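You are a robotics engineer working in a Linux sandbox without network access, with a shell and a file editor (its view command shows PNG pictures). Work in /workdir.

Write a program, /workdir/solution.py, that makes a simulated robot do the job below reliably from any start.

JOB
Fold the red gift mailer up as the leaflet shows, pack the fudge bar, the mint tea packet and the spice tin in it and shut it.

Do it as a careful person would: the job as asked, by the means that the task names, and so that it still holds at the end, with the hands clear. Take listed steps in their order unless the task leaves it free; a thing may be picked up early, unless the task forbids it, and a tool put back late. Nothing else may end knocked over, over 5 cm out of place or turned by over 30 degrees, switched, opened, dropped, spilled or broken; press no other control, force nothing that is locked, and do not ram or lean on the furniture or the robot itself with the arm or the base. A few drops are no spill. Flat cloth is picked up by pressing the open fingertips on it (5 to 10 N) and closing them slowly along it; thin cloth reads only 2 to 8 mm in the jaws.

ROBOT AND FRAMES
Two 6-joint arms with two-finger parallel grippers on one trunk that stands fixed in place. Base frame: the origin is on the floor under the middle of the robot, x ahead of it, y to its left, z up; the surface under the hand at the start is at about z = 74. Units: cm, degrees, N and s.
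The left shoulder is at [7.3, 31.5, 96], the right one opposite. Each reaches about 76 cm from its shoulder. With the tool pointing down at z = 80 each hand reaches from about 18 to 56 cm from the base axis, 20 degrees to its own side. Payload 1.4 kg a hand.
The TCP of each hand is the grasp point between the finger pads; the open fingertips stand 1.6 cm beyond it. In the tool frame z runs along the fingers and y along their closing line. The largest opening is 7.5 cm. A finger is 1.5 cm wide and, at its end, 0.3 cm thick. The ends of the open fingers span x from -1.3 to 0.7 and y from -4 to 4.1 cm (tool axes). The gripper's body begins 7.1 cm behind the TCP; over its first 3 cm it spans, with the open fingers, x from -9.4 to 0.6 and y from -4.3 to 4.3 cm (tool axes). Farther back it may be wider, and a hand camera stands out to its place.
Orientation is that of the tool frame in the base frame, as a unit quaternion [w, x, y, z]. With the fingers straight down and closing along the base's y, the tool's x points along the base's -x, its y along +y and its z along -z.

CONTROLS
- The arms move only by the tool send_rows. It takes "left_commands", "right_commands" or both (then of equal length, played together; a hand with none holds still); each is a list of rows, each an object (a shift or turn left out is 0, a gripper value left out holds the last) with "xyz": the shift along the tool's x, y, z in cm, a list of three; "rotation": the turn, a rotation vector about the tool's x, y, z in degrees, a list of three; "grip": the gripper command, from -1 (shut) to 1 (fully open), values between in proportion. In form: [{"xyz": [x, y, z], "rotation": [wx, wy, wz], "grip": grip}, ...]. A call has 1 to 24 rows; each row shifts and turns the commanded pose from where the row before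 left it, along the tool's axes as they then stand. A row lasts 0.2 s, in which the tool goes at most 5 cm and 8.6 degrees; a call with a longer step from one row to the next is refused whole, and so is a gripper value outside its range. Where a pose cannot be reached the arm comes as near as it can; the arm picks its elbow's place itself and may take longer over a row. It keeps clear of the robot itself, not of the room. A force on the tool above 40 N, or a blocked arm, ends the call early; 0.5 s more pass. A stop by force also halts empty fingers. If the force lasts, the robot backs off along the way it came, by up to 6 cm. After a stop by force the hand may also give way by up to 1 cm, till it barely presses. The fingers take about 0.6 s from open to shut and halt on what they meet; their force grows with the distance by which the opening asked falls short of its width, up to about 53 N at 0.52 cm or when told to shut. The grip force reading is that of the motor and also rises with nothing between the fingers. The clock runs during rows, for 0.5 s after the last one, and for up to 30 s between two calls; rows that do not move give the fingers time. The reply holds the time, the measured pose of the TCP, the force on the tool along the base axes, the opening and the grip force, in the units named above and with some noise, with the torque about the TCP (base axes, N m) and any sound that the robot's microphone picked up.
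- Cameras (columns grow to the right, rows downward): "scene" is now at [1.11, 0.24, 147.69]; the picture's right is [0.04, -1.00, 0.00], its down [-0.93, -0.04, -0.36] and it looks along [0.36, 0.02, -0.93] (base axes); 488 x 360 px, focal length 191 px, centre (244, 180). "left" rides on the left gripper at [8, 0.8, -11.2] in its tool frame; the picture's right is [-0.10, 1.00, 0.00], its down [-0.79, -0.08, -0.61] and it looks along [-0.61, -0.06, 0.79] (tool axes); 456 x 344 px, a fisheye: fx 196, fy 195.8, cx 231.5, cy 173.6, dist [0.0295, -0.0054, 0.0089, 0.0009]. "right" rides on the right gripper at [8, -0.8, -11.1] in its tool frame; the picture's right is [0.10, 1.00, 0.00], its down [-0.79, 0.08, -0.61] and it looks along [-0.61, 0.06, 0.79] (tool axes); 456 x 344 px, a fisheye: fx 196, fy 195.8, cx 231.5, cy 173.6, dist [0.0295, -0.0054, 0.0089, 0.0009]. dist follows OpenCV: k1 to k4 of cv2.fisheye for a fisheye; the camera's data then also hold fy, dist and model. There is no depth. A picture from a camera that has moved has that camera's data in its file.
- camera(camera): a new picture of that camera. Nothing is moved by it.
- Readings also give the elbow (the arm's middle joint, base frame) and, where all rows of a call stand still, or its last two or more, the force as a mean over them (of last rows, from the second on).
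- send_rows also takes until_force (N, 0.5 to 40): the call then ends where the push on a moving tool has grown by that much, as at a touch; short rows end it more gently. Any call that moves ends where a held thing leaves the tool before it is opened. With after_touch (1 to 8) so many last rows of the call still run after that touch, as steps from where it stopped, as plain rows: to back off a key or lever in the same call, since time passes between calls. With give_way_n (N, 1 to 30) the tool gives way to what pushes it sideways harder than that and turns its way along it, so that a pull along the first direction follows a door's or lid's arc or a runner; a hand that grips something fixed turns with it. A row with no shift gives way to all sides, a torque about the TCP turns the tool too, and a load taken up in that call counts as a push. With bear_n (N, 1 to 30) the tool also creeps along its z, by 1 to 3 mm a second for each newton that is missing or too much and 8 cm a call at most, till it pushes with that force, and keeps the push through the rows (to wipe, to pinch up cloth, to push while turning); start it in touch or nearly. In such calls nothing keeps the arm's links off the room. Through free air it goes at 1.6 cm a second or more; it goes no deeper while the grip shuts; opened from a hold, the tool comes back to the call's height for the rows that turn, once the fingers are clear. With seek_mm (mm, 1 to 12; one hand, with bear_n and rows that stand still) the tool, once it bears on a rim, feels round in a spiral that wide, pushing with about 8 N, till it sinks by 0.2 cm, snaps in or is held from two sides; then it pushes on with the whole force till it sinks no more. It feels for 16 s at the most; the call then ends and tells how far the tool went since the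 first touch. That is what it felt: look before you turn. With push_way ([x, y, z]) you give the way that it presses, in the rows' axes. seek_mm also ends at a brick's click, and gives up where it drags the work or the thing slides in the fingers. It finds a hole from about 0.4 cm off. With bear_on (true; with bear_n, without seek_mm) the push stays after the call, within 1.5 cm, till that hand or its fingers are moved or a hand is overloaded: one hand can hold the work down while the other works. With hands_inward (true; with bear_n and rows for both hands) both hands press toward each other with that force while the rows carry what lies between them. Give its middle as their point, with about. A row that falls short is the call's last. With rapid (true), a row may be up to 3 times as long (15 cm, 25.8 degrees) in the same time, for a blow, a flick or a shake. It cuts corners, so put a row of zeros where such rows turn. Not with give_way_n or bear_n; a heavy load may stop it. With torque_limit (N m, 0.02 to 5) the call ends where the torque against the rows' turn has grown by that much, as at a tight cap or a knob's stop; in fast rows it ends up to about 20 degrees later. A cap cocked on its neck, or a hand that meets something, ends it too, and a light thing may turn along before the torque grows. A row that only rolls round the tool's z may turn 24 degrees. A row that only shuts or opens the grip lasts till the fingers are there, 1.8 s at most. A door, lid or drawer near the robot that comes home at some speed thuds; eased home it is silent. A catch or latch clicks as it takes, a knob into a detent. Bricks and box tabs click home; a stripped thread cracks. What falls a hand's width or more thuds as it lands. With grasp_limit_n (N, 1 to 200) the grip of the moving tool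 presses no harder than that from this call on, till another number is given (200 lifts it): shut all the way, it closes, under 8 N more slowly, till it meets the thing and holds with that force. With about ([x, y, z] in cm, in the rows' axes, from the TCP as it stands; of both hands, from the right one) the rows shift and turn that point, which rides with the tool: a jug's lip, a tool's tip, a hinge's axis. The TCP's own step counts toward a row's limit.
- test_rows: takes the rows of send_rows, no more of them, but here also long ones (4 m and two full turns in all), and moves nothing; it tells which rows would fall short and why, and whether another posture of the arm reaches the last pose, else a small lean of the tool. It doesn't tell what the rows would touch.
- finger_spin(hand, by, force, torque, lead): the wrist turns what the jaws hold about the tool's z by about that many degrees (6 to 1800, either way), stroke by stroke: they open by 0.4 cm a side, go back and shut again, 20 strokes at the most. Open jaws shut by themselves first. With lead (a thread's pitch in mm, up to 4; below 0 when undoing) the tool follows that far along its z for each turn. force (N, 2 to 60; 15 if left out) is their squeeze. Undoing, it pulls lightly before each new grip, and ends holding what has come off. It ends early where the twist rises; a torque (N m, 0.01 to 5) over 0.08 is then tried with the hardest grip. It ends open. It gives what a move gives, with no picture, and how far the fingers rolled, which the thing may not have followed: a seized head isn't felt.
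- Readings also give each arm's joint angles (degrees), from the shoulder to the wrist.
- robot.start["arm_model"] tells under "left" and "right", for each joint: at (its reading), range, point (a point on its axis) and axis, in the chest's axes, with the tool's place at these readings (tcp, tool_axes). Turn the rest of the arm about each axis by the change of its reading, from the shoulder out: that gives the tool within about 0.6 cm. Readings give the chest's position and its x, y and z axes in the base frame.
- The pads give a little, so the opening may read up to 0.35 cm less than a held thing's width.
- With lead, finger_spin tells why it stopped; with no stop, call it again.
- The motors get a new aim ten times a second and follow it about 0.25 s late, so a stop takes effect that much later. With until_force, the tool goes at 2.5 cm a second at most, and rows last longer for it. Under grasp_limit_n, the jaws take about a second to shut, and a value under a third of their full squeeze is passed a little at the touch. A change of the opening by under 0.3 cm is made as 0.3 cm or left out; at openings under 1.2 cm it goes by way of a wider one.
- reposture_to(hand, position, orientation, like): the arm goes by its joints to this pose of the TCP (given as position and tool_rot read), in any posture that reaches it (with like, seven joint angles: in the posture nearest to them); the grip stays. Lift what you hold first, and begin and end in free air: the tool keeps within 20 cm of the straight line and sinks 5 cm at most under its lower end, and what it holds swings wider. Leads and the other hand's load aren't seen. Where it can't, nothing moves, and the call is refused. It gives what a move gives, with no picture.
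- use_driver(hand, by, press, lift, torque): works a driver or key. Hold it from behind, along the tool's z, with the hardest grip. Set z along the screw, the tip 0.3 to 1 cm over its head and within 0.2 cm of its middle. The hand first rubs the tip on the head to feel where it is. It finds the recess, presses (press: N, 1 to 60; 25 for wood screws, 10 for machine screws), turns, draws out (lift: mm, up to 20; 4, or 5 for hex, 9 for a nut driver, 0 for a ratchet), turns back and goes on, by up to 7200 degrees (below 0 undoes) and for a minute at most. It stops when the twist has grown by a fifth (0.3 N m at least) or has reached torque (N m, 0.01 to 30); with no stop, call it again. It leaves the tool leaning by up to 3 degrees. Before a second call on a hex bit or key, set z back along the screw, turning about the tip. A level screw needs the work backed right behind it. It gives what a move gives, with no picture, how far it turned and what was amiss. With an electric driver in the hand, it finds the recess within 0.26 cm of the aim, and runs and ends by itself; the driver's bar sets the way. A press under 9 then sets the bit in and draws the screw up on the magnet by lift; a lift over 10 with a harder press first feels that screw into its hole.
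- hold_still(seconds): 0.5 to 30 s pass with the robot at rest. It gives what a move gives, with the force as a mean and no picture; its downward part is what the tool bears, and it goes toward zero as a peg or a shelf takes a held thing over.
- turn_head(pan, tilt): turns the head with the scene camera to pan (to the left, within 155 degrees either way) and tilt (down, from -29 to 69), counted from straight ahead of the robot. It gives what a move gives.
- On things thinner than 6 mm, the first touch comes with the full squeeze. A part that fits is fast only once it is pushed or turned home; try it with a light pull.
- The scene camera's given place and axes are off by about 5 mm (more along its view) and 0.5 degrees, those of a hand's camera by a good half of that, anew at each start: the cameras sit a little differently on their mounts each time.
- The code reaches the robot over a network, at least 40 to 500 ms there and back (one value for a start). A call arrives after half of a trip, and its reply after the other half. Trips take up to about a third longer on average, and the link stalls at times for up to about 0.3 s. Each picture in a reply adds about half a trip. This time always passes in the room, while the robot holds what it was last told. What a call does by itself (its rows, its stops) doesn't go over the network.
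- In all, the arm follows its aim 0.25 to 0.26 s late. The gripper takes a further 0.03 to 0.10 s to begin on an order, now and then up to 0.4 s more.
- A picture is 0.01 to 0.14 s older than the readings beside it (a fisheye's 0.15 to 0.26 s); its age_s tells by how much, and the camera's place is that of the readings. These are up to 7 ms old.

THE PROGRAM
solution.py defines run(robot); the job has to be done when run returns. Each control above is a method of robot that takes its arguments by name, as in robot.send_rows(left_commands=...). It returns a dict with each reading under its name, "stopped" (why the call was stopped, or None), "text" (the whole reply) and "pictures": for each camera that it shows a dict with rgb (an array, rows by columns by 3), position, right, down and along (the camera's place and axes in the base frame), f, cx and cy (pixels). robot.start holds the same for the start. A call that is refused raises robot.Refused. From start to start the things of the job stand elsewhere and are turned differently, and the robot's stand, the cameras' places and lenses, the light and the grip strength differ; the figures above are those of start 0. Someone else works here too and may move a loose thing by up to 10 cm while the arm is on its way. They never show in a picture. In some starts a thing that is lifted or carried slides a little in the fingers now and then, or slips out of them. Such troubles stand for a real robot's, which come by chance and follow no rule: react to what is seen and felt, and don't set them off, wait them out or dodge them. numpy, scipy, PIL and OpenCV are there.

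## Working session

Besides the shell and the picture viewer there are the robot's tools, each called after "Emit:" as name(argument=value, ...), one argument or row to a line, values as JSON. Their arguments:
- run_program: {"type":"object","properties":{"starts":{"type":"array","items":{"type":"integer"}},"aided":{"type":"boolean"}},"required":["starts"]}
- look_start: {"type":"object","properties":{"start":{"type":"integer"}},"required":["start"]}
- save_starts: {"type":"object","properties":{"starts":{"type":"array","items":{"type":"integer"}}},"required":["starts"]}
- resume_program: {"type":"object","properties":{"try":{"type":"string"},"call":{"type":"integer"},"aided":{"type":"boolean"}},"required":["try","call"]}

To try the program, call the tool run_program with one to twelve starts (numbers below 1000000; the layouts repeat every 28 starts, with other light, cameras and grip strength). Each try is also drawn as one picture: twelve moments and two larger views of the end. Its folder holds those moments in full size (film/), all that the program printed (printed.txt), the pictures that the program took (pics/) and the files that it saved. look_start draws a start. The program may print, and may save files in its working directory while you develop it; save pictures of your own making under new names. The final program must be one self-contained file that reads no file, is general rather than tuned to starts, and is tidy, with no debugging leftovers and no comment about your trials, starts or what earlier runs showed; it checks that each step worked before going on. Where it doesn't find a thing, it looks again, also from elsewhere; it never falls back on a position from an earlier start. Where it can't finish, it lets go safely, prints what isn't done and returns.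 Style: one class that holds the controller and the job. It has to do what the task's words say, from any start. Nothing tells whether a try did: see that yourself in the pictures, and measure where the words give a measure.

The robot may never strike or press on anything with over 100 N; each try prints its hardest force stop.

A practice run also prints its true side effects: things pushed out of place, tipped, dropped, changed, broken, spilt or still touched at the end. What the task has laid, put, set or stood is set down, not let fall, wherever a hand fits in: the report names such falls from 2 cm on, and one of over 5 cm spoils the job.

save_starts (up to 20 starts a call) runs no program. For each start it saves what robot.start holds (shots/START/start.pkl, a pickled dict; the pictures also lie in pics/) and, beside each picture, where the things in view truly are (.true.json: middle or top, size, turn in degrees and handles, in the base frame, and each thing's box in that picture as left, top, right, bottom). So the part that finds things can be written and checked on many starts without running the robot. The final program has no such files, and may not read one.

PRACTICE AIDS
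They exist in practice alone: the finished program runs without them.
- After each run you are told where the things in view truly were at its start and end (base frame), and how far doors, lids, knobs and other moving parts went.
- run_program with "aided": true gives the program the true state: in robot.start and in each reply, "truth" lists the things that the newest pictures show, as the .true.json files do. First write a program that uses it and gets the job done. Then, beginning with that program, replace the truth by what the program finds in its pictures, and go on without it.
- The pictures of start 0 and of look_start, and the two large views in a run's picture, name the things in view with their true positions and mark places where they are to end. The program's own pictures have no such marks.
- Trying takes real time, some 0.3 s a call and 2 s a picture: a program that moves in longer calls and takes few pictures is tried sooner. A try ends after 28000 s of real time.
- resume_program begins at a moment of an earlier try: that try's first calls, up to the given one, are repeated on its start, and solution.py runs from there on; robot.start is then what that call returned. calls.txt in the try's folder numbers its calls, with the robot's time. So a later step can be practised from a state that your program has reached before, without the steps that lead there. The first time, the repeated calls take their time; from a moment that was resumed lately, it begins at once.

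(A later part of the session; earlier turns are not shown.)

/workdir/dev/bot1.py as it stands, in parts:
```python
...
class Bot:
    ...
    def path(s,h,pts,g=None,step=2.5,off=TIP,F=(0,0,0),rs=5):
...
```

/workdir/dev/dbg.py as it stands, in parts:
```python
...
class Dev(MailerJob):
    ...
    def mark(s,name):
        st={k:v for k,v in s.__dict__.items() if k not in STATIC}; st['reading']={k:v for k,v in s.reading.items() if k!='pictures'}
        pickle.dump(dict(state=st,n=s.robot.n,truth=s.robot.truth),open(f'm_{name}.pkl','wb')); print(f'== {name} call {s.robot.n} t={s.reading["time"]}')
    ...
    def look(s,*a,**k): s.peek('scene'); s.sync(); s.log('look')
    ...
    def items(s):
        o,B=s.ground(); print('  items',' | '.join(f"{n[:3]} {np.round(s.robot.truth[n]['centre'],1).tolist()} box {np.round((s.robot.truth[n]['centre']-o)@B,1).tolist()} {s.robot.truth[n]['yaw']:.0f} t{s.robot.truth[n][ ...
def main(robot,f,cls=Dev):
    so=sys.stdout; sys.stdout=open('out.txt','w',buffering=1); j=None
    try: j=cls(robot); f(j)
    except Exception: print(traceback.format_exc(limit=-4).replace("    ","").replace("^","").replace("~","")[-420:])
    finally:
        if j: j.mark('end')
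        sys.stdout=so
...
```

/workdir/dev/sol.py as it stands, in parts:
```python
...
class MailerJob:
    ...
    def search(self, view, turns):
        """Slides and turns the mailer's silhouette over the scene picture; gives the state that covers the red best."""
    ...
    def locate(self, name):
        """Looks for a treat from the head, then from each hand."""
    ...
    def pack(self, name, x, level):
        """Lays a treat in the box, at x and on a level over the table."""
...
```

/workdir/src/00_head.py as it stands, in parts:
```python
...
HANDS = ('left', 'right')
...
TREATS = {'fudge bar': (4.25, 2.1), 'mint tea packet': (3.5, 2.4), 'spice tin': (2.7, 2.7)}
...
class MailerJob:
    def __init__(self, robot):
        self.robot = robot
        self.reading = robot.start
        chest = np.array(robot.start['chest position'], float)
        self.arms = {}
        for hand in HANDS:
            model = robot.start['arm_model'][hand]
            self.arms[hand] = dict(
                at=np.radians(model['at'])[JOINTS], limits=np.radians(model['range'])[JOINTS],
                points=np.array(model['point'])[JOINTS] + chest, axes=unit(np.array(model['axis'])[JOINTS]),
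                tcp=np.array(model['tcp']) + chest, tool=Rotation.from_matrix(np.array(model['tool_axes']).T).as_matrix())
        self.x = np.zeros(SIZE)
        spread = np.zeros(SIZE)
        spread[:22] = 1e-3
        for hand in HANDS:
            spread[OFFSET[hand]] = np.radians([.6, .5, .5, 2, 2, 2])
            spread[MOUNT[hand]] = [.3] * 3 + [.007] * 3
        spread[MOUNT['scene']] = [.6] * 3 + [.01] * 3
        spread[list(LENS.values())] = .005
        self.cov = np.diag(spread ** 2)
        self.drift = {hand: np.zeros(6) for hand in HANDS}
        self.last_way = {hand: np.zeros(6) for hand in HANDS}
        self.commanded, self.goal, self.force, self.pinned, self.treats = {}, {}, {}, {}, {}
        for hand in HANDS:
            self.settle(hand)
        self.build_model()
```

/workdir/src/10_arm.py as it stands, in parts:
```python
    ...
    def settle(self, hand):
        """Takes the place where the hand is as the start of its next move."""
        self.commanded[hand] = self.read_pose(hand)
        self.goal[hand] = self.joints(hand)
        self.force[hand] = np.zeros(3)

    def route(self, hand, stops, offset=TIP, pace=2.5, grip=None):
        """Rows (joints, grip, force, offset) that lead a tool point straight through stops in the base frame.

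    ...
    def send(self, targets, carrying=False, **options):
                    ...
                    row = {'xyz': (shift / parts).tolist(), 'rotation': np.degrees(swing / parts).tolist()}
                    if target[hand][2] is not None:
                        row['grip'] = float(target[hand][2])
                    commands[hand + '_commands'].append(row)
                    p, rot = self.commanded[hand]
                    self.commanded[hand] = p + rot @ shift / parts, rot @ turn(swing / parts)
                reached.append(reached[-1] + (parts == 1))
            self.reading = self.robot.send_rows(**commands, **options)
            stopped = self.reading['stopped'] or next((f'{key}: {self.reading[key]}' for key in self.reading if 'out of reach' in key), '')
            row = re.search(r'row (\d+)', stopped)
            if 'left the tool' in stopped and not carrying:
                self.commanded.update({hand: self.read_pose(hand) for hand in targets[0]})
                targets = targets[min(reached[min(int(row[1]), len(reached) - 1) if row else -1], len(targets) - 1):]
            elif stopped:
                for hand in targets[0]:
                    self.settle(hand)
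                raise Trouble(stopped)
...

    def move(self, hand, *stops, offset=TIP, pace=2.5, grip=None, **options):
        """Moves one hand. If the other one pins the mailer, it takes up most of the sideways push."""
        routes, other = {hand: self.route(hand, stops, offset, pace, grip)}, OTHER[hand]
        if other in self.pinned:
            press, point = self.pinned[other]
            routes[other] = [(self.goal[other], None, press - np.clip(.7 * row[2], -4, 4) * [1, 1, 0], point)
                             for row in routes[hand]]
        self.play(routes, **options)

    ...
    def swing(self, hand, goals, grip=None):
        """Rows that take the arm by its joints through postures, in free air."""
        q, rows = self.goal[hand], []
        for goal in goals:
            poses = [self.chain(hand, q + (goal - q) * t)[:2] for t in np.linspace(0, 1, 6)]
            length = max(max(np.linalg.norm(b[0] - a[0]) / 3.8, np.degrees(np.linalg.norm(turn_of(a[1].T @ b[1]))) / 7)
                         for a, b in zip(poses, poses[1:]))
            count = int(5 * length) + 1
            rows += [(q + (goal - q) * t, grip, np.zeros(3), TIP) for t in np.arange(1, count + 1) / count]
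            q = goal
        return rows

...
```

```bash
cd /workdir; cat src/40_fold.py src/60_shut.py
```

```text
    # ---------------------------------------------------------------- holding and lifting panels

    def hold(self, hand, x, y, rot, grip=-1, force=21., above=8.):
        """Pins the mailer to the table with the fingertips, no harder than the soft arm can bear."""
        self.travel(hand, dict(at=(x, y, above), rot=rot), offset=NOSE, grip=grip)
        p, tool, points, axes = self.chain(hand, self.goal[hand])
        levers = cross(axes, p + tool @ NOSE - above * UP - points)
        force = min(force, 11.3 / np.linalg.norm(levers.T @ (levers[:, 2] * (1 / STIFFNESS + GIVE))))
        self.work(hand, dict(at=(x, y, 1.2)), dict(at=(x, y, .3), pace=.5), dict(push=(0, 0, -force)), offset=NOSE)
        self.pinned[hand] = -force * UP, NOSE
        self.log(f'hold {force:.0f}', hand, NOSE)

    def unhold(self, hand, above=8.):
        self.pinned.pop(hand, None)
        x, y, _ = self.local(hand, NOSE)
        self.work(hand, dict(at=(x, y, .5)), dict(at=(x, y, above)), offset=NOSE)

    def wait(self, seconds):
        self.reading = self.robot.hold_still(seconds=seconds)

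    def seat(self, hand, edge, outward, rot, offset, force):
        """Sets a fingertip on the table and presses it on a flat panel's edge, to lift that by friction."""
        start = edge + .9 * outward
        self.travel(hand, dict(at=start + [0, 0, 5], rot=rot), offset=offset, grip=1)
        self.work(hand, dict(at=start + [0, 0, .8]), dict(at=start, pace=.4), dict(push=(0, 0, -5), rows=2),
                  dict(at=edge, push=-3 * outward - 4 * UP, rows=3), dict(push=-force * outward - 6 * UP, rows=3),
                  dict(push=-force * outward, rows=2), offset=offset)
        self.log('seated', hand, offset)

    def hook_stop(self, edge, axes, side, moment, reach, depth, tilt):
        """Where a finger goes to bear on the far edge of a panel that turns about x: on its pad, or, steeper, its tip.

        side is 1 for a panel behind its crease and -1 for one in front, reach its length and tilt the pad's lean.
        """
        along = side * axes[:, 1]
        slope = np.degrees(np.arctan2(along[2], side * along[1])) % 360
        if 85 - tilt < slope < 300:
            return dict(at=edge - depth * along, push=moment / (reach - depth) * axes[:, 2], pace=1.2)
        down, rise = np.array([0, -side * np.tan(np.radians(tilt)), -1]), np.radians(tilt + 10)
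        force = moment / reach / np.sin(np.radians(slope) + rise)
        return dict(at=edge + down * np.clip(edge[2] - .1, 0, depth), pace=1,
                    push=min(force, 7) * np.array([0, -side * np.cos(rise), np.sin(rise)]))

    # ---------------------------------------------------------------- front and back walls

    def wing_stop(self, back, load=1., tip=0., moment=22.):
        """The stop that holds the back wall at an angle by the root of a wing, with the base tipped forward."""
        edge, axes = bent('lid', (9.9, 22.85, 0), back=back, lid=self.angle('lid') + 9 * load)
        pivot, tipped = np.array([0, -5.65, 0]), about((1, 0, 0), tip)
        stop = self.hook_stop(pivot + tipped @ (edge - pivot), tipped @ axes, 1, moment * load, 17.4, 2, 5)
        return dict(stop, rot=about(UP, -np.interp(stop['at'][1], (10, 21), (0, 20))) @ aim(0, 40, 5))

    def hook_wing(self, hand):
        stop = self.wing_stop(self.angle('back'), 0)
        behind = stop['at'] + [.8, 2, 0]
        self.travel(hand, dict(at=behind + [6, -1, 3], rot=stop['rot']), offset=FAR_PAD, grip=1)
        self.work(hand, dict(at=behind, pace=1.2), stop, offset=FAR_PAD)

    def leave_wing(self, hand, stops):
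        """Lets the lid back along some stops, and draws the hand off to the side."""
        stops = [dict(stop, push=(0, 0, 0), pace=2) for stop in stops]
        last = stops[-1]['at']
        self.work(hand, *stops, dict(at=last + [1, 1.5, 0]), dict(at=last + [9, 1.5, 3]), offset=FAR_PAD)

    def crease_back(self, hand, force=6.):
        """Lifts the lid by friction on a wing's edge, so that its creases keep a bend."""
        self.hold(OTHER[hand], 0, -2.5, aim(0, 35))
        self.look()
        edge, outward = np.array([10.2, 22.66, 0]), heading(70.3)
        self.seat(hand, edge, outward, about(UP, -20) @ aim(0, 40, 5), FAR_PAD, force)
        path = [bent('lid', edge, back=angle, lid=.4 * angle) for angle in (2, 5, 9, 14, 20, 26, 32, 38)]
        self.work(hand, *[dict(at=at, push=-force * axes @ outward + axes[:, 2], pace=.7) for at, axes in path], offset=FAR_PAD)
        self.log('lifted', hand, FAR_PAD)
        self.wait(3)
        at = self.local(hand, FAR_PAD)
        self.work(hand, dict(at=at + [0, 1, 0]), dict(at=at + [4, 2, 0]), dict(at=at + [12, 0, 2]), offset=FAR_PAD)
        self.look()
        self.unhold(OTHER[hand])

    def crease_front(self, hand):
        """Pins the front wall and tips the rest of the blank up, so that the front crease keeps a bend."""
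        self.hold(OTHER[hand], 0, -7.8, aim(0, 25))
        self.look()
        back = self.angle('back')
        self.hook_wing(hand)
        self.work(hand, self.wing_stop(back + 8, .5), *[self.wing_stop(back + 16, 1, tip, 16) for tip in range(0, 46, 9)],
                  offset=FAR_PAD)
        self.log('tipped', hand, FAR_PAD)
        self.wait(4)
        self.work(hand, self.wing_stop(back + 8, .5, 25, 16), offset=FAR_PAD)
        self.unhold(OTHER[hand])
        self.leave_wing(hand, [self.wing_stop(back, 0, tip) for tip in (15, 7, 0)])
        self.log('down', hand, FAR_PAD)

    def front_stop(self, angle, moment=22.):
        edge, axes = bent('front', (4, -12.95, 0), front=angle)
        return self.hook_stop(edge, axes, -1, moment, 7.3, 1.7, 12)

    def fold_front(self, hand, target):
        """Sweeps the front wall well past upright, since it springs back."""
        self.hold(OTHER[hand], 4, 3.6, aim(0, 35, 8))
        self.look()
        start = self.angle('front')
        first = self.front_stop(start)['at']
        self.travel(hand, dict(at=first + [0, -1.8, 6], rot=aim(0, 25, -12)), offset=NEAR_PAD, grip=1)
        self.work(hand, dict(at=first + [0, -1.8, 0], pace=1), dict(at=first, pace=.6),
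                  *[self.front_stop(angle) for angle in np.linspace(start + 5, target, 14)], offset=NEAR_PAD)
        self.log('over', hand, NEAR_PAD)
        self.wait(8)
        self.log('held', hand, NEAR_PAD)
        stops = [self.front_stop(angle, 0) for angle in np.linspace(target, 55, 6)]
        self.work(hand, *stops, dict(at=stops[-1]['at'] + [3, -1, 7]), dict(at=(20, -10, 14)), offset=NEAR_PAD)
        self.look()
        self.unhold(OTHER[hand], 10)

    def sweep_wing(self, hand, target):
        start = self.angle('back')
        self.hook_wing(hand)
        self.work(hand, self.wing_stop(start + 6, .5), *[self.wing_stop(angle) for angle in np.linspace(start + 14, target, 10)],
                  offset=FAR_PAD)
        self.log('swept', hand, FAR_PAD)

    def raise_back(self, hand, target=72):
        """Sweeps the back wall up by a wing, as far as the lid keeps clear of a hand on the base."""
        self.hold(OTHER[hand], 4, -1.5, aim(0, 35), above=10)
        self.look()
        self.sweep_wing(hand, target)
        self.wait(3)
        self.leave_wing(hand, [self.wing_stop(angle, 0) for angle in np.linspace(target, .5 * target, 6)])
        self.look()
        self.unhold(OTHER[hand], 10)

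    def back_stop(self, angle, moment=24.):
        at, axes = bent('back', (7, 11.7, -.3), back=angle)
        return dict(at=at, push=moment / 6 * axes[:, 2], pace=1)

    def fold_back(self, hand, target=158):
        """Sweeps the back wall over by a wing, then slides down onto the wall itself and presses it nearly flat."""
        self.hold(OTHER[hand], 20.6, 0, aim(-90), grip=.2, force=26)
        self.look()
        self.sweep_wing(hand, 130)
        at, axes = bent('lid', (7, 19, -.3), back=132, lid=self.angle('lid') + 9)
        self.work(hand, dict(self.wing_stop(130), pad=NOSE), dict(at=at, push=1.8 * axes[:, 2], pace=1), self.back_stop(134),
                  offset=FAR_PAD)
        self.log('slid', hand, NOSE)
        self.work(hand, *[self.back_stop(angle) for angle in np.linspace(140, target, 4)], offset=NOSE)
        self.log('over', hand, NOSE)
        self.wait(8)
        self.look()
        stops = [dict(self.back_stop(angle, 0), rot=aim(0, 45, lean)) for angle, lean in ((145, 5), (130, 8), (115, 15))]
        self.work(hand, *stops, dict(self.back_stop(115), at=stops[-1]['at'] + [4, 0, 0], push=(0, 0, 0)), offset=NOSE)
        self.log('back', hand, NOSE)
        self.work(hand, dict(at=(17, 5, 7)), dict(at=(22, 3, 10), rot=aim(0, 40)), offset=NOSE)
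        self.look()
        self.unhold(OTHER[hand], 10)

    # ---------------------------------------------------------------- ears and sides

    def take_front(self, hand, force=14., latched=False):
        """Holds the mailer by its front wall, upright and pressed on the table."""
        rot, y = aim(0, 38, self.angle('front') - 87 if latched else -3), bent('front', (0, -11.5, 0), front=self.angle('front'))[0][1]
        self.travel(hand, dict(at=(18, y, 14), rot=rot), dict(at=(4, y, 9.5), rot=rot), grip=.2)
        self.work(hand, dict(at=(3.2, y, 4.2), pace=1.2), dict(at=(3.2, -5.6 if latched else -5.9, 4.2), pace=.5))
        self.set_grip(hand, -1, grasp_limit_n=200)
        self.work(hand, dict(push=(0, 0, -force)))
        self.pinned[hand] = -force * UP, TIP
        self.log(f"front held {self.reading[hand + '_gripper_width']}", hand)

    def leave_front(self, hand):
        self.pinned.pop(hand)
        x, y, z = self.local(hand)
        self.work(hand, dict(at=(x, y, z)))
        self.set_grip(hand, .2)
        self.work(hand, dict(at=(x + 1, y - .5, 9.5)), dict(at=(18, y, 14)))

    def ear_stop(self, wall, angle, force=1.8):
        """The finger bears low on the ear, where it hardly bends the wall back."""
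        side, height = -1 if wall == 'front' else 1, np.interp(angle, (60, 130), (2.5, 1.1))
        at, axes = bent(wall + '_ear', (12.9, side * (5.65 + height), -.6), **{wall: self.angle(wall), wall + '_ear': angle})
        yaw = np.interp(angle, (60, 150), (0, -24) if wall == 'back' else (0, -6))
        return dict(at=at, rot=about(UP, yaw) @ aim(-90, 60), push=force * (axes[:, 2] - .3 * UP), pace=1)

    def fold_ear(self, hand, wall, target=150):
        """Pokes an ear round, well into the box, since it springs back."""
        start = self.angle(f'{hand} {wall} ear')
        first = self.ear_stop(wall, start - 8, 0)
        first['at'] += [0, (-1 if wall == 'front' else 1) * (1.5 - 1.5 * np.sin(np.radians(min(start, 0)))), 0]
        self.travel(hand, dict(first, at=first['at'] + [7, 0, 3]), grip=-1)
        self.work(hand, dict(first, pace=1.5), *[self.ear_stop(wall, angle) for angle in np.linspace(start, target, 11)])
        self.log('over', hand)
        self.wait(6)
        self.log('held', hand)
        stops = [dict(self.ear_stop(wall, angle, 0), pace=2) for angle in np.linspace(target - 20, 75, 4)]
        self.work(hand, *stops, dict(at=stops[-1]['at'] + [9, 0, 3]))
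        self.log('left', hand)

    def crease_side(self, hand, target=57., force=7., y=-3.):
        """Lifts a side's far edge by friction, so that it stays high enough for a finger to get under."""
        def stop(angle, along, across):
            at, axes = bent('inner', (24.2, y, .1), top=.27 * angle, inner=.73 * angle)
            return dict(at=at, rot=aim(-90, 9, -angle / 4), push=across * axes[:, 2] - along * axes[:, 0], pace=.6)

        pad = np.array([.1, -3.75, 1.6])
        self.seat(hand, np.array([24.2, y, 0]), np.array([1, 0, 0]), aim(-90, 9), pad, force)
        self.work(hand, *[stop(angle, np.interp(angle, (20, 55), (force, 3)), 1.9) for angle in np.linspace(4, target, 9)], offset=pad)
        self.log('lifted', hand, pad)
        self.wait(3)
        self.work(hand, *[dict(stop(angle, 0, 0), pace=1.5) for angle in (.7 * target, .4 * target)], offset=pad)
        self.work(hand, dict(at=self.local(hand, pad) + [8, 0, 1]), dict(at=(33, y, 8)), offset=pad)

    def straighten_back(self, hand):
        """Pushes the back wall upright again, where its crease's friction keeps it."""
        rot, behind = about(UP, 8) @ aim(-90, 60), bent('back', (0, 11, -3), back=self.angle('back'))[0][1]
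        self.travel(hand, dict(at=(17, behind, 6), rot=rot), grip=-1)
        self.work(hand, dict(at=(7.3, behind, 4.5), pace=2), dict(at=(7.3, 6.4, 4.5), pace=.7))
        self.log('straight', hand)
        self.work(hand, dict(at=(7.3, 8.3, 4.5)), dict(at=(17, 8.3, 6)))

    def roll_side(self, hand, y=-2.3):
        """Raises an outer wall, then rolls its inner wall over between the fingers and squeezes it home."""
        def under(outer, radius):
            at, axes = bent('outer', (9.33 + radius, y, -.2), outer=outer)
            return dict(at=at, push=14 / radius * axes[:, 2], pace=.9)

        def over(roll, top, radius, lean, width=0.):
            way, face = heading(90 + roll)[[0, 2, 1]], heading(roll)[[0, 2, 1]]
            at = np.array([9.33, y, 7.45]) + .68 * heading(90 + top)[[0, 2, 1]] + radius * way + CARD / 2 * face
            width = max(width, (9.55 - at[0]) / np.cos(np.radians(lean)))
            return dict(at=at, rot=aim(-90, lean, -21), pad=np.array([0, width / 2, 1.6]), pace=.7,
                        push=-face * np.interp(roll, (10, 35), (2, 15 / (radius + .6))) * [roll < 90, 0, 1])

        self.travel(hand, dict(at=(29, y, 3), rot=aim(-90, 55, -20)), grip=-1)
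        self.work(hand, dict(at=(25, y, .9)), dict(at=(19, y, 1.1), pace=1.5))
        self.log('under', hand)
        self.work(hand, *[under(*stage) for stage in ((25, 8), (38, 6.5), (50, 6), (62, 6), (75, 6), (87, 6.5))])
        self.log('up', hand)
        last = TIP
        for stage in ((8, 0, 1.5, 55, 3), (35, 20, 1.6, 50, 3.5), (55, 38, 1.6, 42, 3.5), (75, 55, 1.6, 32, 3.5),
                      (100, 75, 1.7, 20), (120, 85, 2.2, 12), (135, 88, 3.5, 8), (150, 88, 4.5, 3, 3.3)):
            stop = over(*stage)
            self.work(hand, stop, offset=last)
            last = stop['pad']
            self.log(f"{stage[0]} {self.reading[hand + '_gripper_width']}", hand, last)
        self.work(hand, dict(at=(8.2, -1.3, 1.1), rot=aim(-90, 0, -21), pace=.6))
        self.set_grip(hand, -1, grasp_limit_n=30)
        self.work(hand, dict(at=(8.6, -1.3, 1.1), rows=6))
        self.log(f"squeezed {self.reading[hand + '_gripper_width']}", hand)

    def latch_side(self, hand, pinch=7., force=22.):
        """A gentle pinch brings the tabs over their slots, and a press on the ridge clicks them home."""
        self.set_grip(hand, -.3)
        self.work(hand, dict(at=(8.7, -1.3, 2.2), rot=aim(-90, 0, -21)))
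        self.set_grip(hand, -1, grasp_limit_n=pinch)
        self.wait(1.5)
        self.log(f"pinched {self.reading[hand + '_gripper_width']}", hand)
        x = self.local(hand)[0] + .1
        self.set_grip(hand, -.3, grasp_limit_n=200)
        self.log('open', hand)
        self.work(hand, dict(at=(x, -1.3, 9.5)), dict(at=(x, -.5, 9.5), grip=-1, rows=4), dict(at=(x, -.5, 7.8), pace=.6),
                  dict(push=(0, 0, -force), rows=6))
        self.log(f"pressed {self.reading.get('heard')}", hand)
        self.work(hand, dict(at=(x, -.5, 8)), dict(at=(x + 1, -1.5, 11)), dict(at=(22, -4, 13)))

    # ---------------------------------------------------------------- wings, flap and lid

    def fold_wing(self, hand, target=172):
        """Sweeps a wing round, flat on the lid, since it springs back. The lid gives way forward, then backward."""
        def stop(angle, force=1.3):
            given = max(rest, -14) + 6
            lid = np.interp(angle, (0, 25, 100, 170), (rest + 2, given, given, min(rest, -12) - 8)) if force else rest
            at, axes = bent('wing', (np.interp(angle, (100, 150), (12.3, 13)), 19, -.6), back=self.angle('back'), lid=lid, wing=angle)
            return dict(at=at, rot=about(UP, np.interp(angle, (20, 140), (-5, -44))) @ aim(-120, 68), push=force * axes[:, 2], pace=1)

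        start, rest = self.angle(hand + ' wing'), self.angle('lid')
        first = stop(start - 28, 0)
        self.travel(hand, dict(first, at=first['at'] + [7, 0, 0]), grip=-1)
        self.work(hand, dict(first, pace=1.5), *[stop(angle) for angle in np.linspace(start, target, 12)])
        self.log('over', hand)
        self.wait(5)
        stops = [dict(stop(angle), push=(0, 0, 0), pace=2) for angle in np.linspace(target - 20, 75, 4)]
        self.work(hand, *stops, dict(at=stops[-1]['at'] + [12, -2, 2]))
        self.expect(8, **{hand + ' wing': 100, 'lid': -15})
        self.log('left', hand)

    def lid_point(self, lean, flap, reach, depth=CARD / 2):
        """A point on the flap (reach above 0) or on the lid, by its distance from their crease, and that panel's axes.

        lean is the lid's angle forward from upright.
        """
        back = self.angle('back')
        return bent('flap' if reach > 0 else 'lid', (3.5, 23.91 + reach, depth), back=back, lid=lean + 90 - back, flap=flap)

    def lid_lean(self):
        return self.angle('back') + self.angle('lid') - 90

    def bend_flap(self, hand, lean=-55., flap=125.):
        """Grips the tuck flap and turns it forward while the lid gives way backward."""
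        def stop(lean, flap, reach=3., force=0.):
            normal = self.lid_point(lean, 0, -1)[1]
            return dict(at=self.lid_point(lean, flap, reach)[0], rot=aim(0, 50, -lean - flap), pace=1,
                        push=-force * (normal[:, 2] + .5 * normal[:, 1]))

        start = self.lid_lean(), self.angle('flap')
        first = stop(*start)
        self.travel(hand, dict(first, at=first['at'] + [17, 0, 2]), grip=.3)
        self.work(hand, dict(first, at=first['at'] + [6, 0, 1.5], pace=2), first)
        self.set_grip(hand, -1, grasp_limit_n=30)
        self.log(f"flap held {self.reading[hand + '_gripper_width']}", hand)
        self.work(hand, *[stop(*angles, 3, min(i, 3)) for i, angles in enumerate(np.linspace(start, (lean, flap), 9))])
        self.log('bent', hand)
        self.wait(5)
        rest = .62 * (lean + 7), .62 * (flap - 7)
        self.work(hand, *[stop(*angles) for angles in np.linspace((lean, flap), rest, 4)[1:]])
        self.set_grip(hand, 0)
        self.work(hand, dict(at=stop(*rest, 5)['at'] + [15, 0, 0], pace=2))
        self.expect(8, lid=rest[0] + 3, flap=rest[1] - 5)
        self.log('left', hand)

    def straddle(self, lean, flap, tilt, slack, reach, force=0.):
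        """The front fingertip on the flap and the other finger behind the lid, with the tool tilted forward."""
        rot = aim(0, 48, -tilt)
        front = self.lid_point(lean, flap, reach, 0)[0]
        crease = self.lid_point(lean, flap, 0, 0)[0]
        depth = max(0, (crease - front) @ heading(90 + tilt)[[2, 0, 1]])
        width = (front - crease) @ rot[:, 1] + depth * np.tan(np.radians(max(lean - tilt, 0))) + slack
        return dict(at=front, rot=rot, pad=np.array([.4, np.clip(width, .3, 7.5) / 2, 1.5]), push=-force * UP, pace=.7)

    def catch_flap(self, hand):
        """Presses the flap down on the wings, so that lid and flap make a wedge between the fingers."""
        lean, flap = self.lid_lean(), self.angle('flap')
        first = self.straddle(lean, flap - 20, 0, 3, 5.5)
        self.travel(hand, dict(first, at=first['at'] + [13, 0, 1]), offset=first['pad'], grip=first['pad'][1] / 1.875 - 1)
        self.work(hand, dict(first, pace=1.5), self.straddle(.7 * lean, flap + 2, -3, 2, 5.2, 1),
                  self.straddle(-4, 86, -5, 1.5, 4.7, 2.5), self.straddle(-3, 102, -8, .5, 4.3, 3.5), self.wedge(0), offset=first['pad'])
        self.log(f"w {self.reading[hand + '_gripper_width']}", hand, WEDGE)

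    def wedge(self, lean):
        return dict(self.straddle(lean, 123, max(lean - 33, -8), 0, 3.9, 3.5), pad=WEDGE)

    def shut_lid(self, hand):
        """Leads the wedge down until the flap is behind the front wall, then presses the lid home."""
        for lean in (10, 20, 30, 40, 48, 56, 65):
            stop = self.wedge(lean)
            self.work(hand, stop, offset=WEDGE)
            self.log(f"w {self.reading[hand + '_gripper_width']}", hand, WEDGE)
            if abs(self.local(hand, WEDGE)[2] - stop['at'][2] - .4) > 1.4:
                raise Trouble('the lid does not follow')
        wide = np.array([.4, -3.5, 1.5])
        self.work(hand, dict(rot=aim(0, 48, -3), pad=wide, push=(0, 0, -2.5), rows=8), offset=WEDGE * [1, -1, 1])
        self.work(hand, *[dict(at=self.lid_point(lean, 100, -4.2, 0)[0], push=(0, 0, -2.5), pace=.6) for lean in (72, 81, 90)],
                  dict(push=(0, 0, -8), rows=6), offset=wide)
        self.log('pressed', hand, wide)
        self.work(hand, dict(at=self.local(hand, wide) + [0, 0, .5]), dict(at=(6, 0, 13), pace=1), dict(at=(20, 0, 14)), offset=wide)
```

```bash
cd /workdir; cat dev/dbg.py dev/exp.py dev/seq.py dev/dry.py; cat res.sh last.sh dev/build.sh; nproc
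```

```text
import sys,os,pickle,glob,time,copy,traceback,importlib
import sol
from sol import *
from PIL import Image
np.set_printoptions(precision=2,suppress=True,linewidth=200)
TN={'front wall':'front','back wall':'back','lid':'lid','tuck flap':'flap'}
for h in HANDS: TN.update({f'{h} front ear':f'{h} front ear',f'{h} back ear':f'{h} back ear',f'{h} lid wing':f'{h} wing',f'{h} outer wall':f'{h} outer',f'{h} wall top':f'{h} top',f'{h} inner wall':f'{h} inner'})
SHORT={n:''.join(w[0] for w in n.split()) if ' ' in n else n for n in NAMES}
STATIC=('robot','panel_map','edge_points','edge_normals','edge_panels','moved_by')
def overlay(j,view,x=None,scale=2):
    x=j.x if x is None else x
    im=cv2.resize(view['rgb'],None,fx=scale,fy=scale,interpolation=cv2.INTER_CUBIC)
    pts,pan,px,n,sil=j.visible_edges(view,x,*j.unfold(x)[:2])
    for p,s in zip(px,sil): cv2.circle(im,tuple(int(v) for v in (p+.5)*scale),1,(0,255,0) if s else (0,255,255),-1)
    cs,_=cv2.findContours(cv2.resize(view['clear'],None,fx=scale,fy=scale),cv2.RETR_LIST,cv2.CHAIN_APPROX_SIMPLE); cv2.drawContours(im,cs,-1,(60,60,255),1)
    return im
class Spy:
    def __init__(s,robot): s.r=robot; s.start=robot.start; s.Refused=robot.Refused; s.n=0; s.job=None; s.truth={}; s.marks=[]; s.see(robot.start)
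    def see(s,r):
        for t in r.get('truth') or []:
            n=t['name'].replace('red gift mailer','').strip() or 'box'; s.truth[TN.get(n,n)]=dict(t,n=s.n)
    def __getattr__(s,k):
        f=getattr(s.r,k)
        def g(**kw):
            r=f(**kw); s.n+=1; s.see(r); s.last=r
            for key in r:
                if not key.startswith(('left_','right_','chest','head','text','truth','time','stopped','pictures','taken')) and 'allow a turn' not in key and 'stops so far' not in key: print('NOTE',s.n,key,str(r[key])[:200])
            for l in r['text'].split(chr(10)):
                if any(w in l.lower() for w in ('click','sound','thud','heard','crack','snap')): print('SOUND',s.n,l[:160])
            if r.get('stopped'): print('STOP',s.n,r['stopped'])
            return r
        return g
class Dev(MailerJob):
    def __init__(s,robot):
        spy=Spy(robot)
        if robot.start.get('time',1)>0.01 or 'arm_model' not in robot.start:
            src=pickle.load(open('/workdir/dev/resume.pkl','rb')); s.pinned={}; s.treats={}; s.__dict__.update(src['state']); spy.n=src['n']; spy.truth=src['truth']; spy.see(robot.start); s.robot=spy; s.build_model()
            if 'left_position' in robot.start: assert np.abs(np.array(robot.start['right_position'])-s.reading['right_position']).max()<1.5,'wrong resume state'
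        else: MailerJob.__init__(s,spy)
    def mark(s,name):
        st={k:v for k,v in s.__dict__.items() if k not in STATIC}; st['reading']={k:v for k,v in s.reading.items() if k!='pictures'}
        pickle.dump(dict(state=st,n=s.robot.n,truth=s.robot.truth),open(f'm_{name}.pkl','wb')); print(f'== {name} call {s.robot.n} t={s.reading["time"]}')
    def shoot(s,c):
        v=MailerJob.shoot(s,c); n=f'p{s.robot.n:03d}_{c}'; Image.fromarray(v['rgb']).save(n+'.png')
        pickle.dump(dict(view={k:w for k,w in v.items() if k not in('light','red','redness','clear','warm','yellow')},x=s.x.copy(),cov=s.cov.copy(),truth=copy.deepcopy(s.robot.truth),n=s.robot.n),open(n+'.pkl','wb')); return v
    def play(s,routes,**kw):
        MailerJob.play(s,routes,**kw)
        for h,rows in routes.items():
            q=s.read_joints(h); c=s.solve(h,*s.commanded[h],q)[0]
            with open('track.pkl','ab') as f: pickle.dump(dict(h=h,n=s.robot.n,goal=s.goal[h],true=s.joints(h),q=q,cmd=c,way=s.last_way[h],F=s.force[h],qs=np.array([r[0] for r in rows]),z=s.point(h)[2]),f)
    def log(s,tag='',hand=None,offset=TIP): s.show(tag,hand,np.asarray(offset)*[1,SIDE[hand] if hand else 1,1])
    def peek(s,*cams):
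        for c in cams: s.shoot(c)
    def sync(s):
        s.tx=getattr(s,'tx',s.x).copy(); s.tx[6:22]=s.x[6:22]; x=s.true_state(); s.x[6:22]=x[6:22]; s.x[3:5]=x[3:5]*(np.hypot(*x[3:5])>.03); s.x[2]=x[2]*(np.hypot(*x[3:5])>.03)
        if not hasattr(s,'bias'): s.bias=s.x[[0,1,5]]-x[[0,1,5]]; s.bias[2]=(s.bias[2]+np.pi)%(2*np.pi)-np.pi
        s.x[[0,1,5]]=x[[0,1,5]]+s.bias
    def look(s,*a,**k): s.peek('scene'); s.sync(); s.log('look')
    def true_state(s):
        from scipy.optimize import least_squares
        T={k:t for k,t in s.robot.truth.items() if t['n']==s.robot.n}; T['box']=s.robot.truth['box']; x=getattr(s,'tx',s.x).copy(); t=T['box']; x[:2]=t['centre'][:2]; x[5]=np.radians(t['yaw']); x[2:5]=0
        for k in CREASE:
            if k in T and 'now' in T[k]: x[CREASE[k]]=np.radians(T[k]['now'])
        def res(d):
            y=x.copy(); y[:22]+=d; R,S,_=s.unfold(y); o=[d[:6]*[1,1,.1,1,1,10],[d[CREASE[k]]*(100 if k in T else .05) for k in CREASE]]
            for i,n in enumerate(NAMES):
                k='box' if i==0 else n
                if k in T:
                    P=np.array(PANELS[n][3]); o.append(R[i]@np.r_[(P.min(0)+P.max(0))/2,.15]+S[i]-T[k]['centre'])
            return np.concatenate(o)
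        x[:22]+=least_squares(res,np.zeros(22),loss='soft_l1',f_scale=.2,max_nfev=15).x; s.tx=x; kids={k:[n for i,n in enumerate(NAMES) if s.moved_by[i,NAMES.index(k)]] for k in CREASE}
        s.stale={k for k in CREASE if not any(n in T for n in kids[k])}; return x
    def show(s,tag='',hand=None,offset=TIP):
        T=s.robot.truth; t=T.get('box'); f=lambda v:','.join('%.1f'%a for a in v); o,B=s.frame(); out=f'{s.robot.n} {tag}'
        if hand:
            p,R=s.chain(hand,s.goal[hand])[:2]; out+=f" d {f((p+R@offset-o)@B)} at {f((s.point(hand,offset)-o)@B)} F {','.join('%.0f'%a for a in np.array(s.reading[hand+'_wrist_force'])@B)}"
        if t: x=np.degrees(s.true_state()); out+=f" | {f(t['centre'])} {t['yaw']:.0f} t{t['tilt']} "+' '.join(f"{SHORT[k]}={x[CREASE[k]]:.0f}{'?' if k in s.stale else ''}" for k in CREASE if abs(x[CREASE[k]])>1.5)
        print(out)
    def items(s):
        o,B=s.ground(); print('  items',' | '.join(f"{n[:3]} {np.round(s.robot.truth[n]['centre'],1).tolist()} box {np.round((s.robot.truth[n]['centre']-o)@B,1).tolist()} {s.robot.truth[n]['yaw']:.0f} t{s.robot.truth[n]['tilt']}{'' if s.robot.truth[n]['n']==s.robot.n else '?'}" for n in TREATS if n in s.robot.truth))
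def main(robot,f,cls=Dev):
    so=sys.stdout; sys.stdout=open('out.txt','w',buffering=1); j=None
    try: j=cls(robot); f(j)
    except Exception: print(traceback.format_exc(limit=-4).replace("    ","").replace("^","").replace("~","")[-420:])
    finally:
        if j: j.mark('end')
        sys.stdout=so
def offline(start=0):
    class R: pass
    r=R(); r.start=pickle.load(open(f'/workdir/shots/{start}/start.pkl','rb')); return MailerJob(r)
def loadview(j,f):
    d=pickle.load(open(f,'rb')); j.x=d['x']; j.cov=d['cov']; return j.develop(d['view']),d
from dbg import *
def trial(j,h,tag,*a,**k):
    try: return trial1(j,h,tag,*a,**k)
    except Trouble as e: print(tag,e)
def trial1(j,h,tag,e,n,rot,off,N,names,grip=1,top=1.6,lead=1.2,step=.3,press=1):
    e=np.array([*e,0.]); n=np.array([*n,0.]); off=np.array(off); T=j.robot.truth
    j.travel(h,dict(at=e+lead*n+[0,0,4],rot=rot),offset=off,grip=grip)
    j.work(h,dict(at=e+lead*n+[0,0,1]),dict(at=e+lead*n+[0,0,-.4],pace=.5),offset=off); z0=j.local(h,off)[2]
    j.work(h,dict(at=e+[0,0,z0-.15]),dict(push=-N*n+[0,0,-2]),dict(push=-N*n+[0,0,-press],rows=3),dict(push=-N*n+[0,0,-1.5]),offset=off,pace=.4); p=j.local(h,off); out=f'{tag} z0 {z0:.2f} edge {(p-e)@n:.2f} z {p[2]:.2f}:'
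    for z in np.arange(step,top+.01,step):
        j.work(h,dict(at=p+[0,0,z],push=-N*n),offset=off); q=j.local(h,off)
        out+=f' [{(q-p)@n:.1f} {q[2]-p[2]:.1f} '+'/'.join('%.0f'%T[k]['now'] for k in names)+']'
        if (q-p)@n<-1.2: break
    j.work(h,dict(at=q+[0,0,.3]),dict(at=e+2*n+[0,0,q[2]+.5]),dict(at=e+2*n+[0,0,4]),offset=off)
    print(out,'rest','/'.join('%.0f'%T[k]['now'] for k in names),T['box']['centre'],T['box']['yaw']); return sum(T[k]['now'] for k in names)
from dry import *
def A(j,**ang):
    inv={v:k for k,v in SHORT.items()}
    for k,v in ang.items(): j.x[CREASE[inv[k]]]=np.radians(v)
def steps(j):
    yield 'cb',lambda:(j.crease_back('right'),A(j,back=12))
    yield 'cf',lambda:(j.crease_front('right'),A(j,front=18))
    yield 'ff',lambda:(j.fold_front('right',134),A(j,front=80))
    yield 'rb',lambda:(j.raise_back('right'),A(j,back=32))
    yield 'fb',lambda:(j.fold_back('right'),A(j,back=90,front=87),j.park(*HANDS))
    for h in ('right','left'):
        o=OTHER[h]; c=h[0]
        yield c+'tf',lambda:j.take_front(o)
        yield c+'be',lambda:(j.fold_ear(h,'back',162),A(j,**{c+'be':95}))
        yield c+'fe',lambda:(j.fold_ear(h,'front',156),A(j,**{c+'fe':95}))
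        yield c+'sb',lambda:j.straighten_back(h)
        yield c+'cs',lambda:j.crease_side(h)
        yield c+'rs',lambda:(j.roll_side(h),A(j,**{c+'o':90,c+'t':90,c+'i':90}))
        yield c+'ls',lambda:(j.latch_side(h),j.park(h),j.leave_front(o),j.park(o))
    yield 'bf',lambda:(j.take_front('right',latched=True),j.bend_flap('left'),A(j,lid=-27,flap=72))
    yield 'lw',lambda:(j.fold_wing('left'),j.park('left'),j.leave_front('right'),j.park('right'))
    yield 'rw',lambda:(j.take_front('left',latched=True),j.fold_wing('right'))
    yield 'ca',lambda:(j.catch_flap('right'),j.leave_front('left'),j.park('left'))
    yield 'sh',lambda:j.shut_lid('right')
class Quick(Dry):
    low=None
    def log(s,*a): pass
    def local(s,hand,offset=TIP): return MailerJob.local(s,hand,offset)
    def play(s,routes,**k):
        n=max(len(r) for r in routes.values())
        for i in range(n):
            for h,rows in routes.items():
                q,g,F,off=rows[min(i,len(rows)-1)]; p,R=s.command(h,q,F,off); s.cq[h],miss=s.solve(h,p,R,q)
                if g is not None: s.width[h]=3.75*(g+1)
                if s.quiet: continue
                L=s.arms[h]['limits']; m=np.degrees(np.minimum(s.cq[h]-L[:,0],L[:,1]-s.cq[h]))
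                if m.min()<1.5: s.notes[f'J{m.argmin()+1}']=round(min(m.min(),s.notes.get(f'J{m.argmin()+1}',9)),1)
                if q[2]<.45: s.notes['elb']=round(min(q[2],s.notes.get('elb',9)),2)
                if i%3==0 or i==n-1:
                    C=hand_parts(s,h,s.cq[h],s.width[h])
                    for a,P in C.items():
                        if P[:,0].min()<18 and P[:,2].min()<94:
                            d=gjk(P,TAB['plat'])
                            if d<2: s.notes['plat']=round(min(d,s.notes.get('plat',9)),1)
                    if s.low is not None:
                        o,B=s.ground(); P=np.vstack(list(hand_parts(s,h,q,s.width[h]).values())); P=(P-o)@B; s.low.append(P[P[:,2]<3.3])
def run(x,y,yaw,low=None,only=None):
    j=Quick(); setbox(j,x,y,yaw); j.low=low; out=[]
    for name,f in steps(j):
        j.notes={}
        try: f()
        except Trouble as e:
            j.notes['X']=1; j.pinned={} if name in('cb','cf','ff','rb','fb') else j.pinned
        if j.notes: out.append(name+':'+','.join(k if k=='X' else f'{k}={v}' for k,v in j.notes.items()))
    return ' '.join(out)
if __name__=='__main__':
    for pose in eval(sys.argv[1]): print(pose,run(*pose),flush=True)
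# dry run: ideal arms, reports clearances for each play() call
from clr import *
class Dry(MailerJob):
    def __init__(s,start=12):
        class R: pass
        r=R(); r.start=pickle.load(open(f'/workdir/shots/{start}/start.pkl','rb')); s.ready=False; MailerJob.__init__(s,r); s.ready=True
        s.width={h:7.5 for h in HANDS}; s.cq=dict(s.goal); s.tag=''; s.D=[]; s.quiet=True; s.state=None; s.ignore=()
        s.park(*HANDS); s.quiet=False
    def joints(s,h): return s.goal[h] if s.ready else MailerJob.joints(s,h)
    def read_joints(s,h): return s.goal[h] if s.ready else MailerJob.read_joints(s,h)
    def look(s,*a,**k): pass
    def wait(s,t): pass
    def log(s,tag='',*a):
        if not s.quiet: print('  --',tag)
    def send(s,poses,**k):
        for h,r in poses[-1].items():
            if r[2] is not None: s.width[h]=3.75*(r[2]+1)
    def snap(s,tag=''): s.D.append(picture(s,{h:hand_parts(s,h,s.goal[h],s.width[h]) for h in HANDS},tag))
    def play(s,routes,**k):
        n=max(len(r) for r in routes.values()); worst={}
        def note(kind,P,Q,lim,i):
            for a,A in P.items():
                for b,B in Q.items():
                    if np.any(A.min(0)-B.max(0)>lim) or np.any(B.min(0)-A.max(0)>lim): continue
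                    d=gjk(A,B); key=f'{kind}{a}/{SHORT.get(b,b)}'
                    if d<lim:
                        w=worst.setdefault(key,[d,i,i]); w[0]=min(w[0],d); w[2]=i
        for i in range(n):
            for h,rows in routes.items():
                q,g,F,off=rows[min(i,len(rows)-1)]; p,R=s.command(h,q,F,off); s.cq[h],miss=s.solve(h,p,R,q)
                if g is not None: s.width[h]=3.75*(g+1)
                L=s.arms[h]['limits']; m=np.degrees(np.minimum(s.cq[h]-L[:,0],L[:,1]-s.cq[h]))
                if m.min()<3: w=worst.setdefault(f'{h[0]}:limit J{m.argmin()+1}',[m.min(),i,i]); w[2]=i
                dev=np.linalg.norm(p-s.chain(h,q)[0])
                if dev>13.2: w=worst.setdefault(f'{h[0]}:deviation',[dev,i,i]); w[2]=i
            if s.quiet or (i%2 and i<n-1): continue
            if s.state: s.state(i/(max(n-1,1)))
            A={h:hand_parts(s,h,s.goal[h],s.width[h]) for h in HANDS}; C={h:hand_parts(s,h,s.cq[h],s.width[h]) for h in HANDS}
            note('LR ',A['left'],A['right'],1.5,i); note('CMD ',C['left'],C['right'],3,i); P=panels(s)
            for h in routes:
                if h in s.pinned and len(routes)>1: continue
                note(h[0]+':',{k:v for k,v in A[h].items() if k[0]!='f' or k=='fore'},{**P,**TAB},1,i); note(h[0]+':cmd ',C[h],{'plat':TAB['plat']},3.5,i)
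                note(h[0]+':',{k:v for k,v in A[h].items() if k in('f+','f-')},{k:v for k,v in P.items() if SHORT[k] not in s.ignore and (v[:,2].max()>TABLE+.5)},.5,i)
        if not s.quiet: print(f"{'+'.join(h[0] for h in routes)} {n}:",'; '.join(f'{k} {d:.1f}@{a}-{b}' for k,(d,a,b) in sorted(worst.items(),key=lambda t:t[1][0])[:7]))
#!/bin/bash
# usage: res.sh run mark : choose the state for resume_program
cp /workdir/runs/$1/m_$2.pkl /workdir/dev/resume.pkl; python3 -c "
import pickle; print('$1 call',pickle.load(open('/workdir/dev/resume.pkl','rb'))['n'])"
#!/bin/bash
# usage: last.sh [cols scale [glob]] : prints out.txt of all runs of the newest call
n=$(ls /workdir/runs | tail -1 | cut -c1-3)
for d in /workdir/runs/${n}_*; do cd $d; echo "# $(basename $d)"; python3 /workdir/dev/brief.py out.txt | cut -c1-${W:-220} | tail -${T:-70}; grep -A30 Traceback printed.txt; done
[ -n "$1" ] && python3 /workdir/dev/mont.py $1 $2 ${3:-p[0-9]*.png}
#!/bin/bash
cat /workdir/src/[0-9]*.py > /workdir/dev/sol.py
2
```

```bash
cd /workdir; cat runs/072*/out.txt | cut -c1-260; tail -30 runs/072*/calls.txt | cut -c1-220; ls runs/072*
```

```text
267 look | 36.9,0.9,74.1 -91 t0 front=89? back=85 lid=-16 flap=122? lfe=89? lbe=90? lo=90 lt=86 li=94 rfe=90? rbe=90? ro=90 rt=80 ri=99
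== p0 call 268 t=598.3
274 fudge bar [56.  20.3 13.9] seen [55.9 20.4 16.1] 0.76 ('left', np.int64(180), 0, 28, 0.1) d -19.5,19.6,6.0 at -19.2,19.2,5.6 F -0,0,2 | 36.9,0.9,74.1 -91 t0 front=89 back=89 lid=-26 flap=72 lfe=89? lbe=90? lo=90 lt=86 li=94 rfe=90? rbe=90? ro=90 rt=80 ri=9
277 fudge bar [55.9 20.4 16.1] seen [55.7 20.3 13.9] 0.70 ('left', np.int64(180), 0, 28, 0.1) d -19.6,19.5,3.0 at -19.2,19.3,2.8 F 0,3,2 | 36.9,0.9,74.1 -91 t0 front=89 back=89 lid=-26 flap=72 lfe=89? lbe=90? lo=90 lt=86 li=94 rfe=90? rbe=90? ro=90 rt=80 ri=99
278 down d -19.6,19.3,0.0 at -19.1,19.0,0.0 F 1,-1,6 | 36.9,0.9,74.1 -91 t0 front=89 back=89 lid=-26 flap=72 lfe=89? lbe=90? lo=90 lt=86 li=94 rfe=90? rbe=90? ro=90 rt=80 ri=99
281 gripped 4.14 7.4 d -19.6,19.3,0.0 at -19.4,19.0,0.1 F 1,-1,5 | 36.9,0.9,74.1 -91 t0 front=89 back=89 lid=-26 flap=72 lfe=89? lbe=90? lo=90 lt=86 li=94 rfe=90? rbe=90? ro=90 rt=80 ri=99
282 set d -35.2,15.4,0.0 at -35.5,15.7,0.7 F 0,-2,6 | 36.9,0.9,74.1 -91 t0 front=89 back=89 lid=-26 flap=72 lfe=89? lbe=90? lo=90 lt=86 li=94 rfe=90? rbe=90? ro=90 rt=80 ri=99
NOTE 283 left hand out of reach, approached as far as the arm can row 1 (row 1: the arm can't take that pose from this posture; short by 0.0 cm and 4.0 degrees)
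", line 1290, in retreat
self.set_grip(hand, 1, grasp_limit_n=200)

  File "/workdir/dev/sol.py", line 323, in set_grip
self.send([{hand: (*self.commanded[hand], grip)}], **options)

  File "/workdir/dev/sol.py", line 309, in send
raise Trouble(stopped)
sol.Trouble: left hand out of reach, approached as far as the arm can: row 1 (row 1: the arm can't take that pose from this posture; short by 0.0 cm and 4.0 degrees)

== end call 283 t=626.4
254 566.1 s send_rows
255 570.4 s send_rows
256 576.3 s hold_still
257 578.5 s send_rows
258 579.9 s send_rows
259 582.3 s send_rows
260 582.6 s camera
261 584.6 s send_rows
262 588.8 s send_rows
263 590.4 s send_rows
264 592.0 s send_rows
265 594.7 s send_rows
266 598.3 s send_rows
267 598.6 s camera
268 599.3 s camera
269 600.9 s turn_head
270 601.2 s camera
271 604.9 s send_rows
272 606.1 s send_rows
273 607.1 s send_rows
274 607.4 s camera
275 608.9 s send_rows
276 609.9 s send_rows
277 610.2 s camera
278 612.9 s send_rows
279 614.0 s send_rows
280 617.7 s send_rows
281 619.5 s hold_still
282 624.3 s send_rows
283 626.4 s send_rows
calls.txt
film
film.png
m_end.pkl
m_p0.pkl
out.txt
p267_scene.pkl
p267_scene.png
p268_scene.pkl
p268_scene.png
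p270_scene.pkl
p270_scene.png
p274_left.pkl
p274_left.png
p277_left.pkl
p277_left.png
pics
printed.txt
solution.py
track.pkl
```

```bash
cd /workdir; python3 - <<'E'
import re
p='src/10_arm.py'; s=open(p).read()
old=s[s.index("            stopped = self.reading['stopped'] or next("):s.index("            row = re.search(r'row (\\d+)', stopped)")]
new='''            stopped = self.reading['stopped'] or self.shortfall()
'''
s=s.replace(old,new)
s=s.replace('''    def move(self, hand, *stops,''','''    def shortfall(self):
        """The robot's note on a pose that it missed by much. After a small miss, the hand settles before it next travels."""
        for key, note in self.reading.items():
            if 'out of reach' in key:
                misses = re.findall(r'([\\d.]+) cm and ([\\d.]+) degrees', str(note))
                if not misses or any(float(cm) > 1 or float(degrees) > 8 for cm, degrees in misses):
                    return f'{key}: {note}'
                self.unsettled.update(hand for hand in HANDS if hand in key)
        return ''

    def move(self, hand, *stops,''')
s=s.replace('''        self.force[hand] = np.zeros(3)

    def route''','''        self.force[hand] = np.zeros(3)
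        self.unsettled.discard(hand)

    def route''')
s=s.replace('''        q, rows = self.goal[hand], []
        for goal in goals:''','''        if hand in self.unsettled:
            self.settle(hand)
        q, rows = self.goal[hand], []
        for goal in goals:''')
open(p,'w').write(s)
p='src/00_head.py'; s=open(p).read()
s=s.replace('''        for hand in HANDS:
            self.settle(hand)
''','''        self.unsettled = set()
        for hand in HANDS:
            self.settle(hand)
''')
open(p,'w').write(s)
p='dev/dbg.py'; s=open(p).read()
s=s.replace("s.pinned={}; s.treats={};","s.pinned={}; s.treats={}; s.unsettled=set();")
open(p,'w').write(s)
E
grep -n "def shortfall" src/*.py; bash dev/build.sh
cat > solution.py <<'E'
import sys; sys.path.insert(0,'/workdir/dev')
from exp import *
def job(j):
    for n in TREATS: j.locate(n)
    j.items()
    for n,x,l in (('fudge bar',-2.8,.3),('mint tea packet',2.9,.3),('spice tin',0,2.1)):
        j.pack(n,x,l); j.items(); j.look(); j.mark('p'+n[0])
def run(robot): main(robot,job)
E
./res.sh 072_start12 p0
```

```text
src/10_arm.py:138:    def shortfall(self):
072_start12 call 268
```

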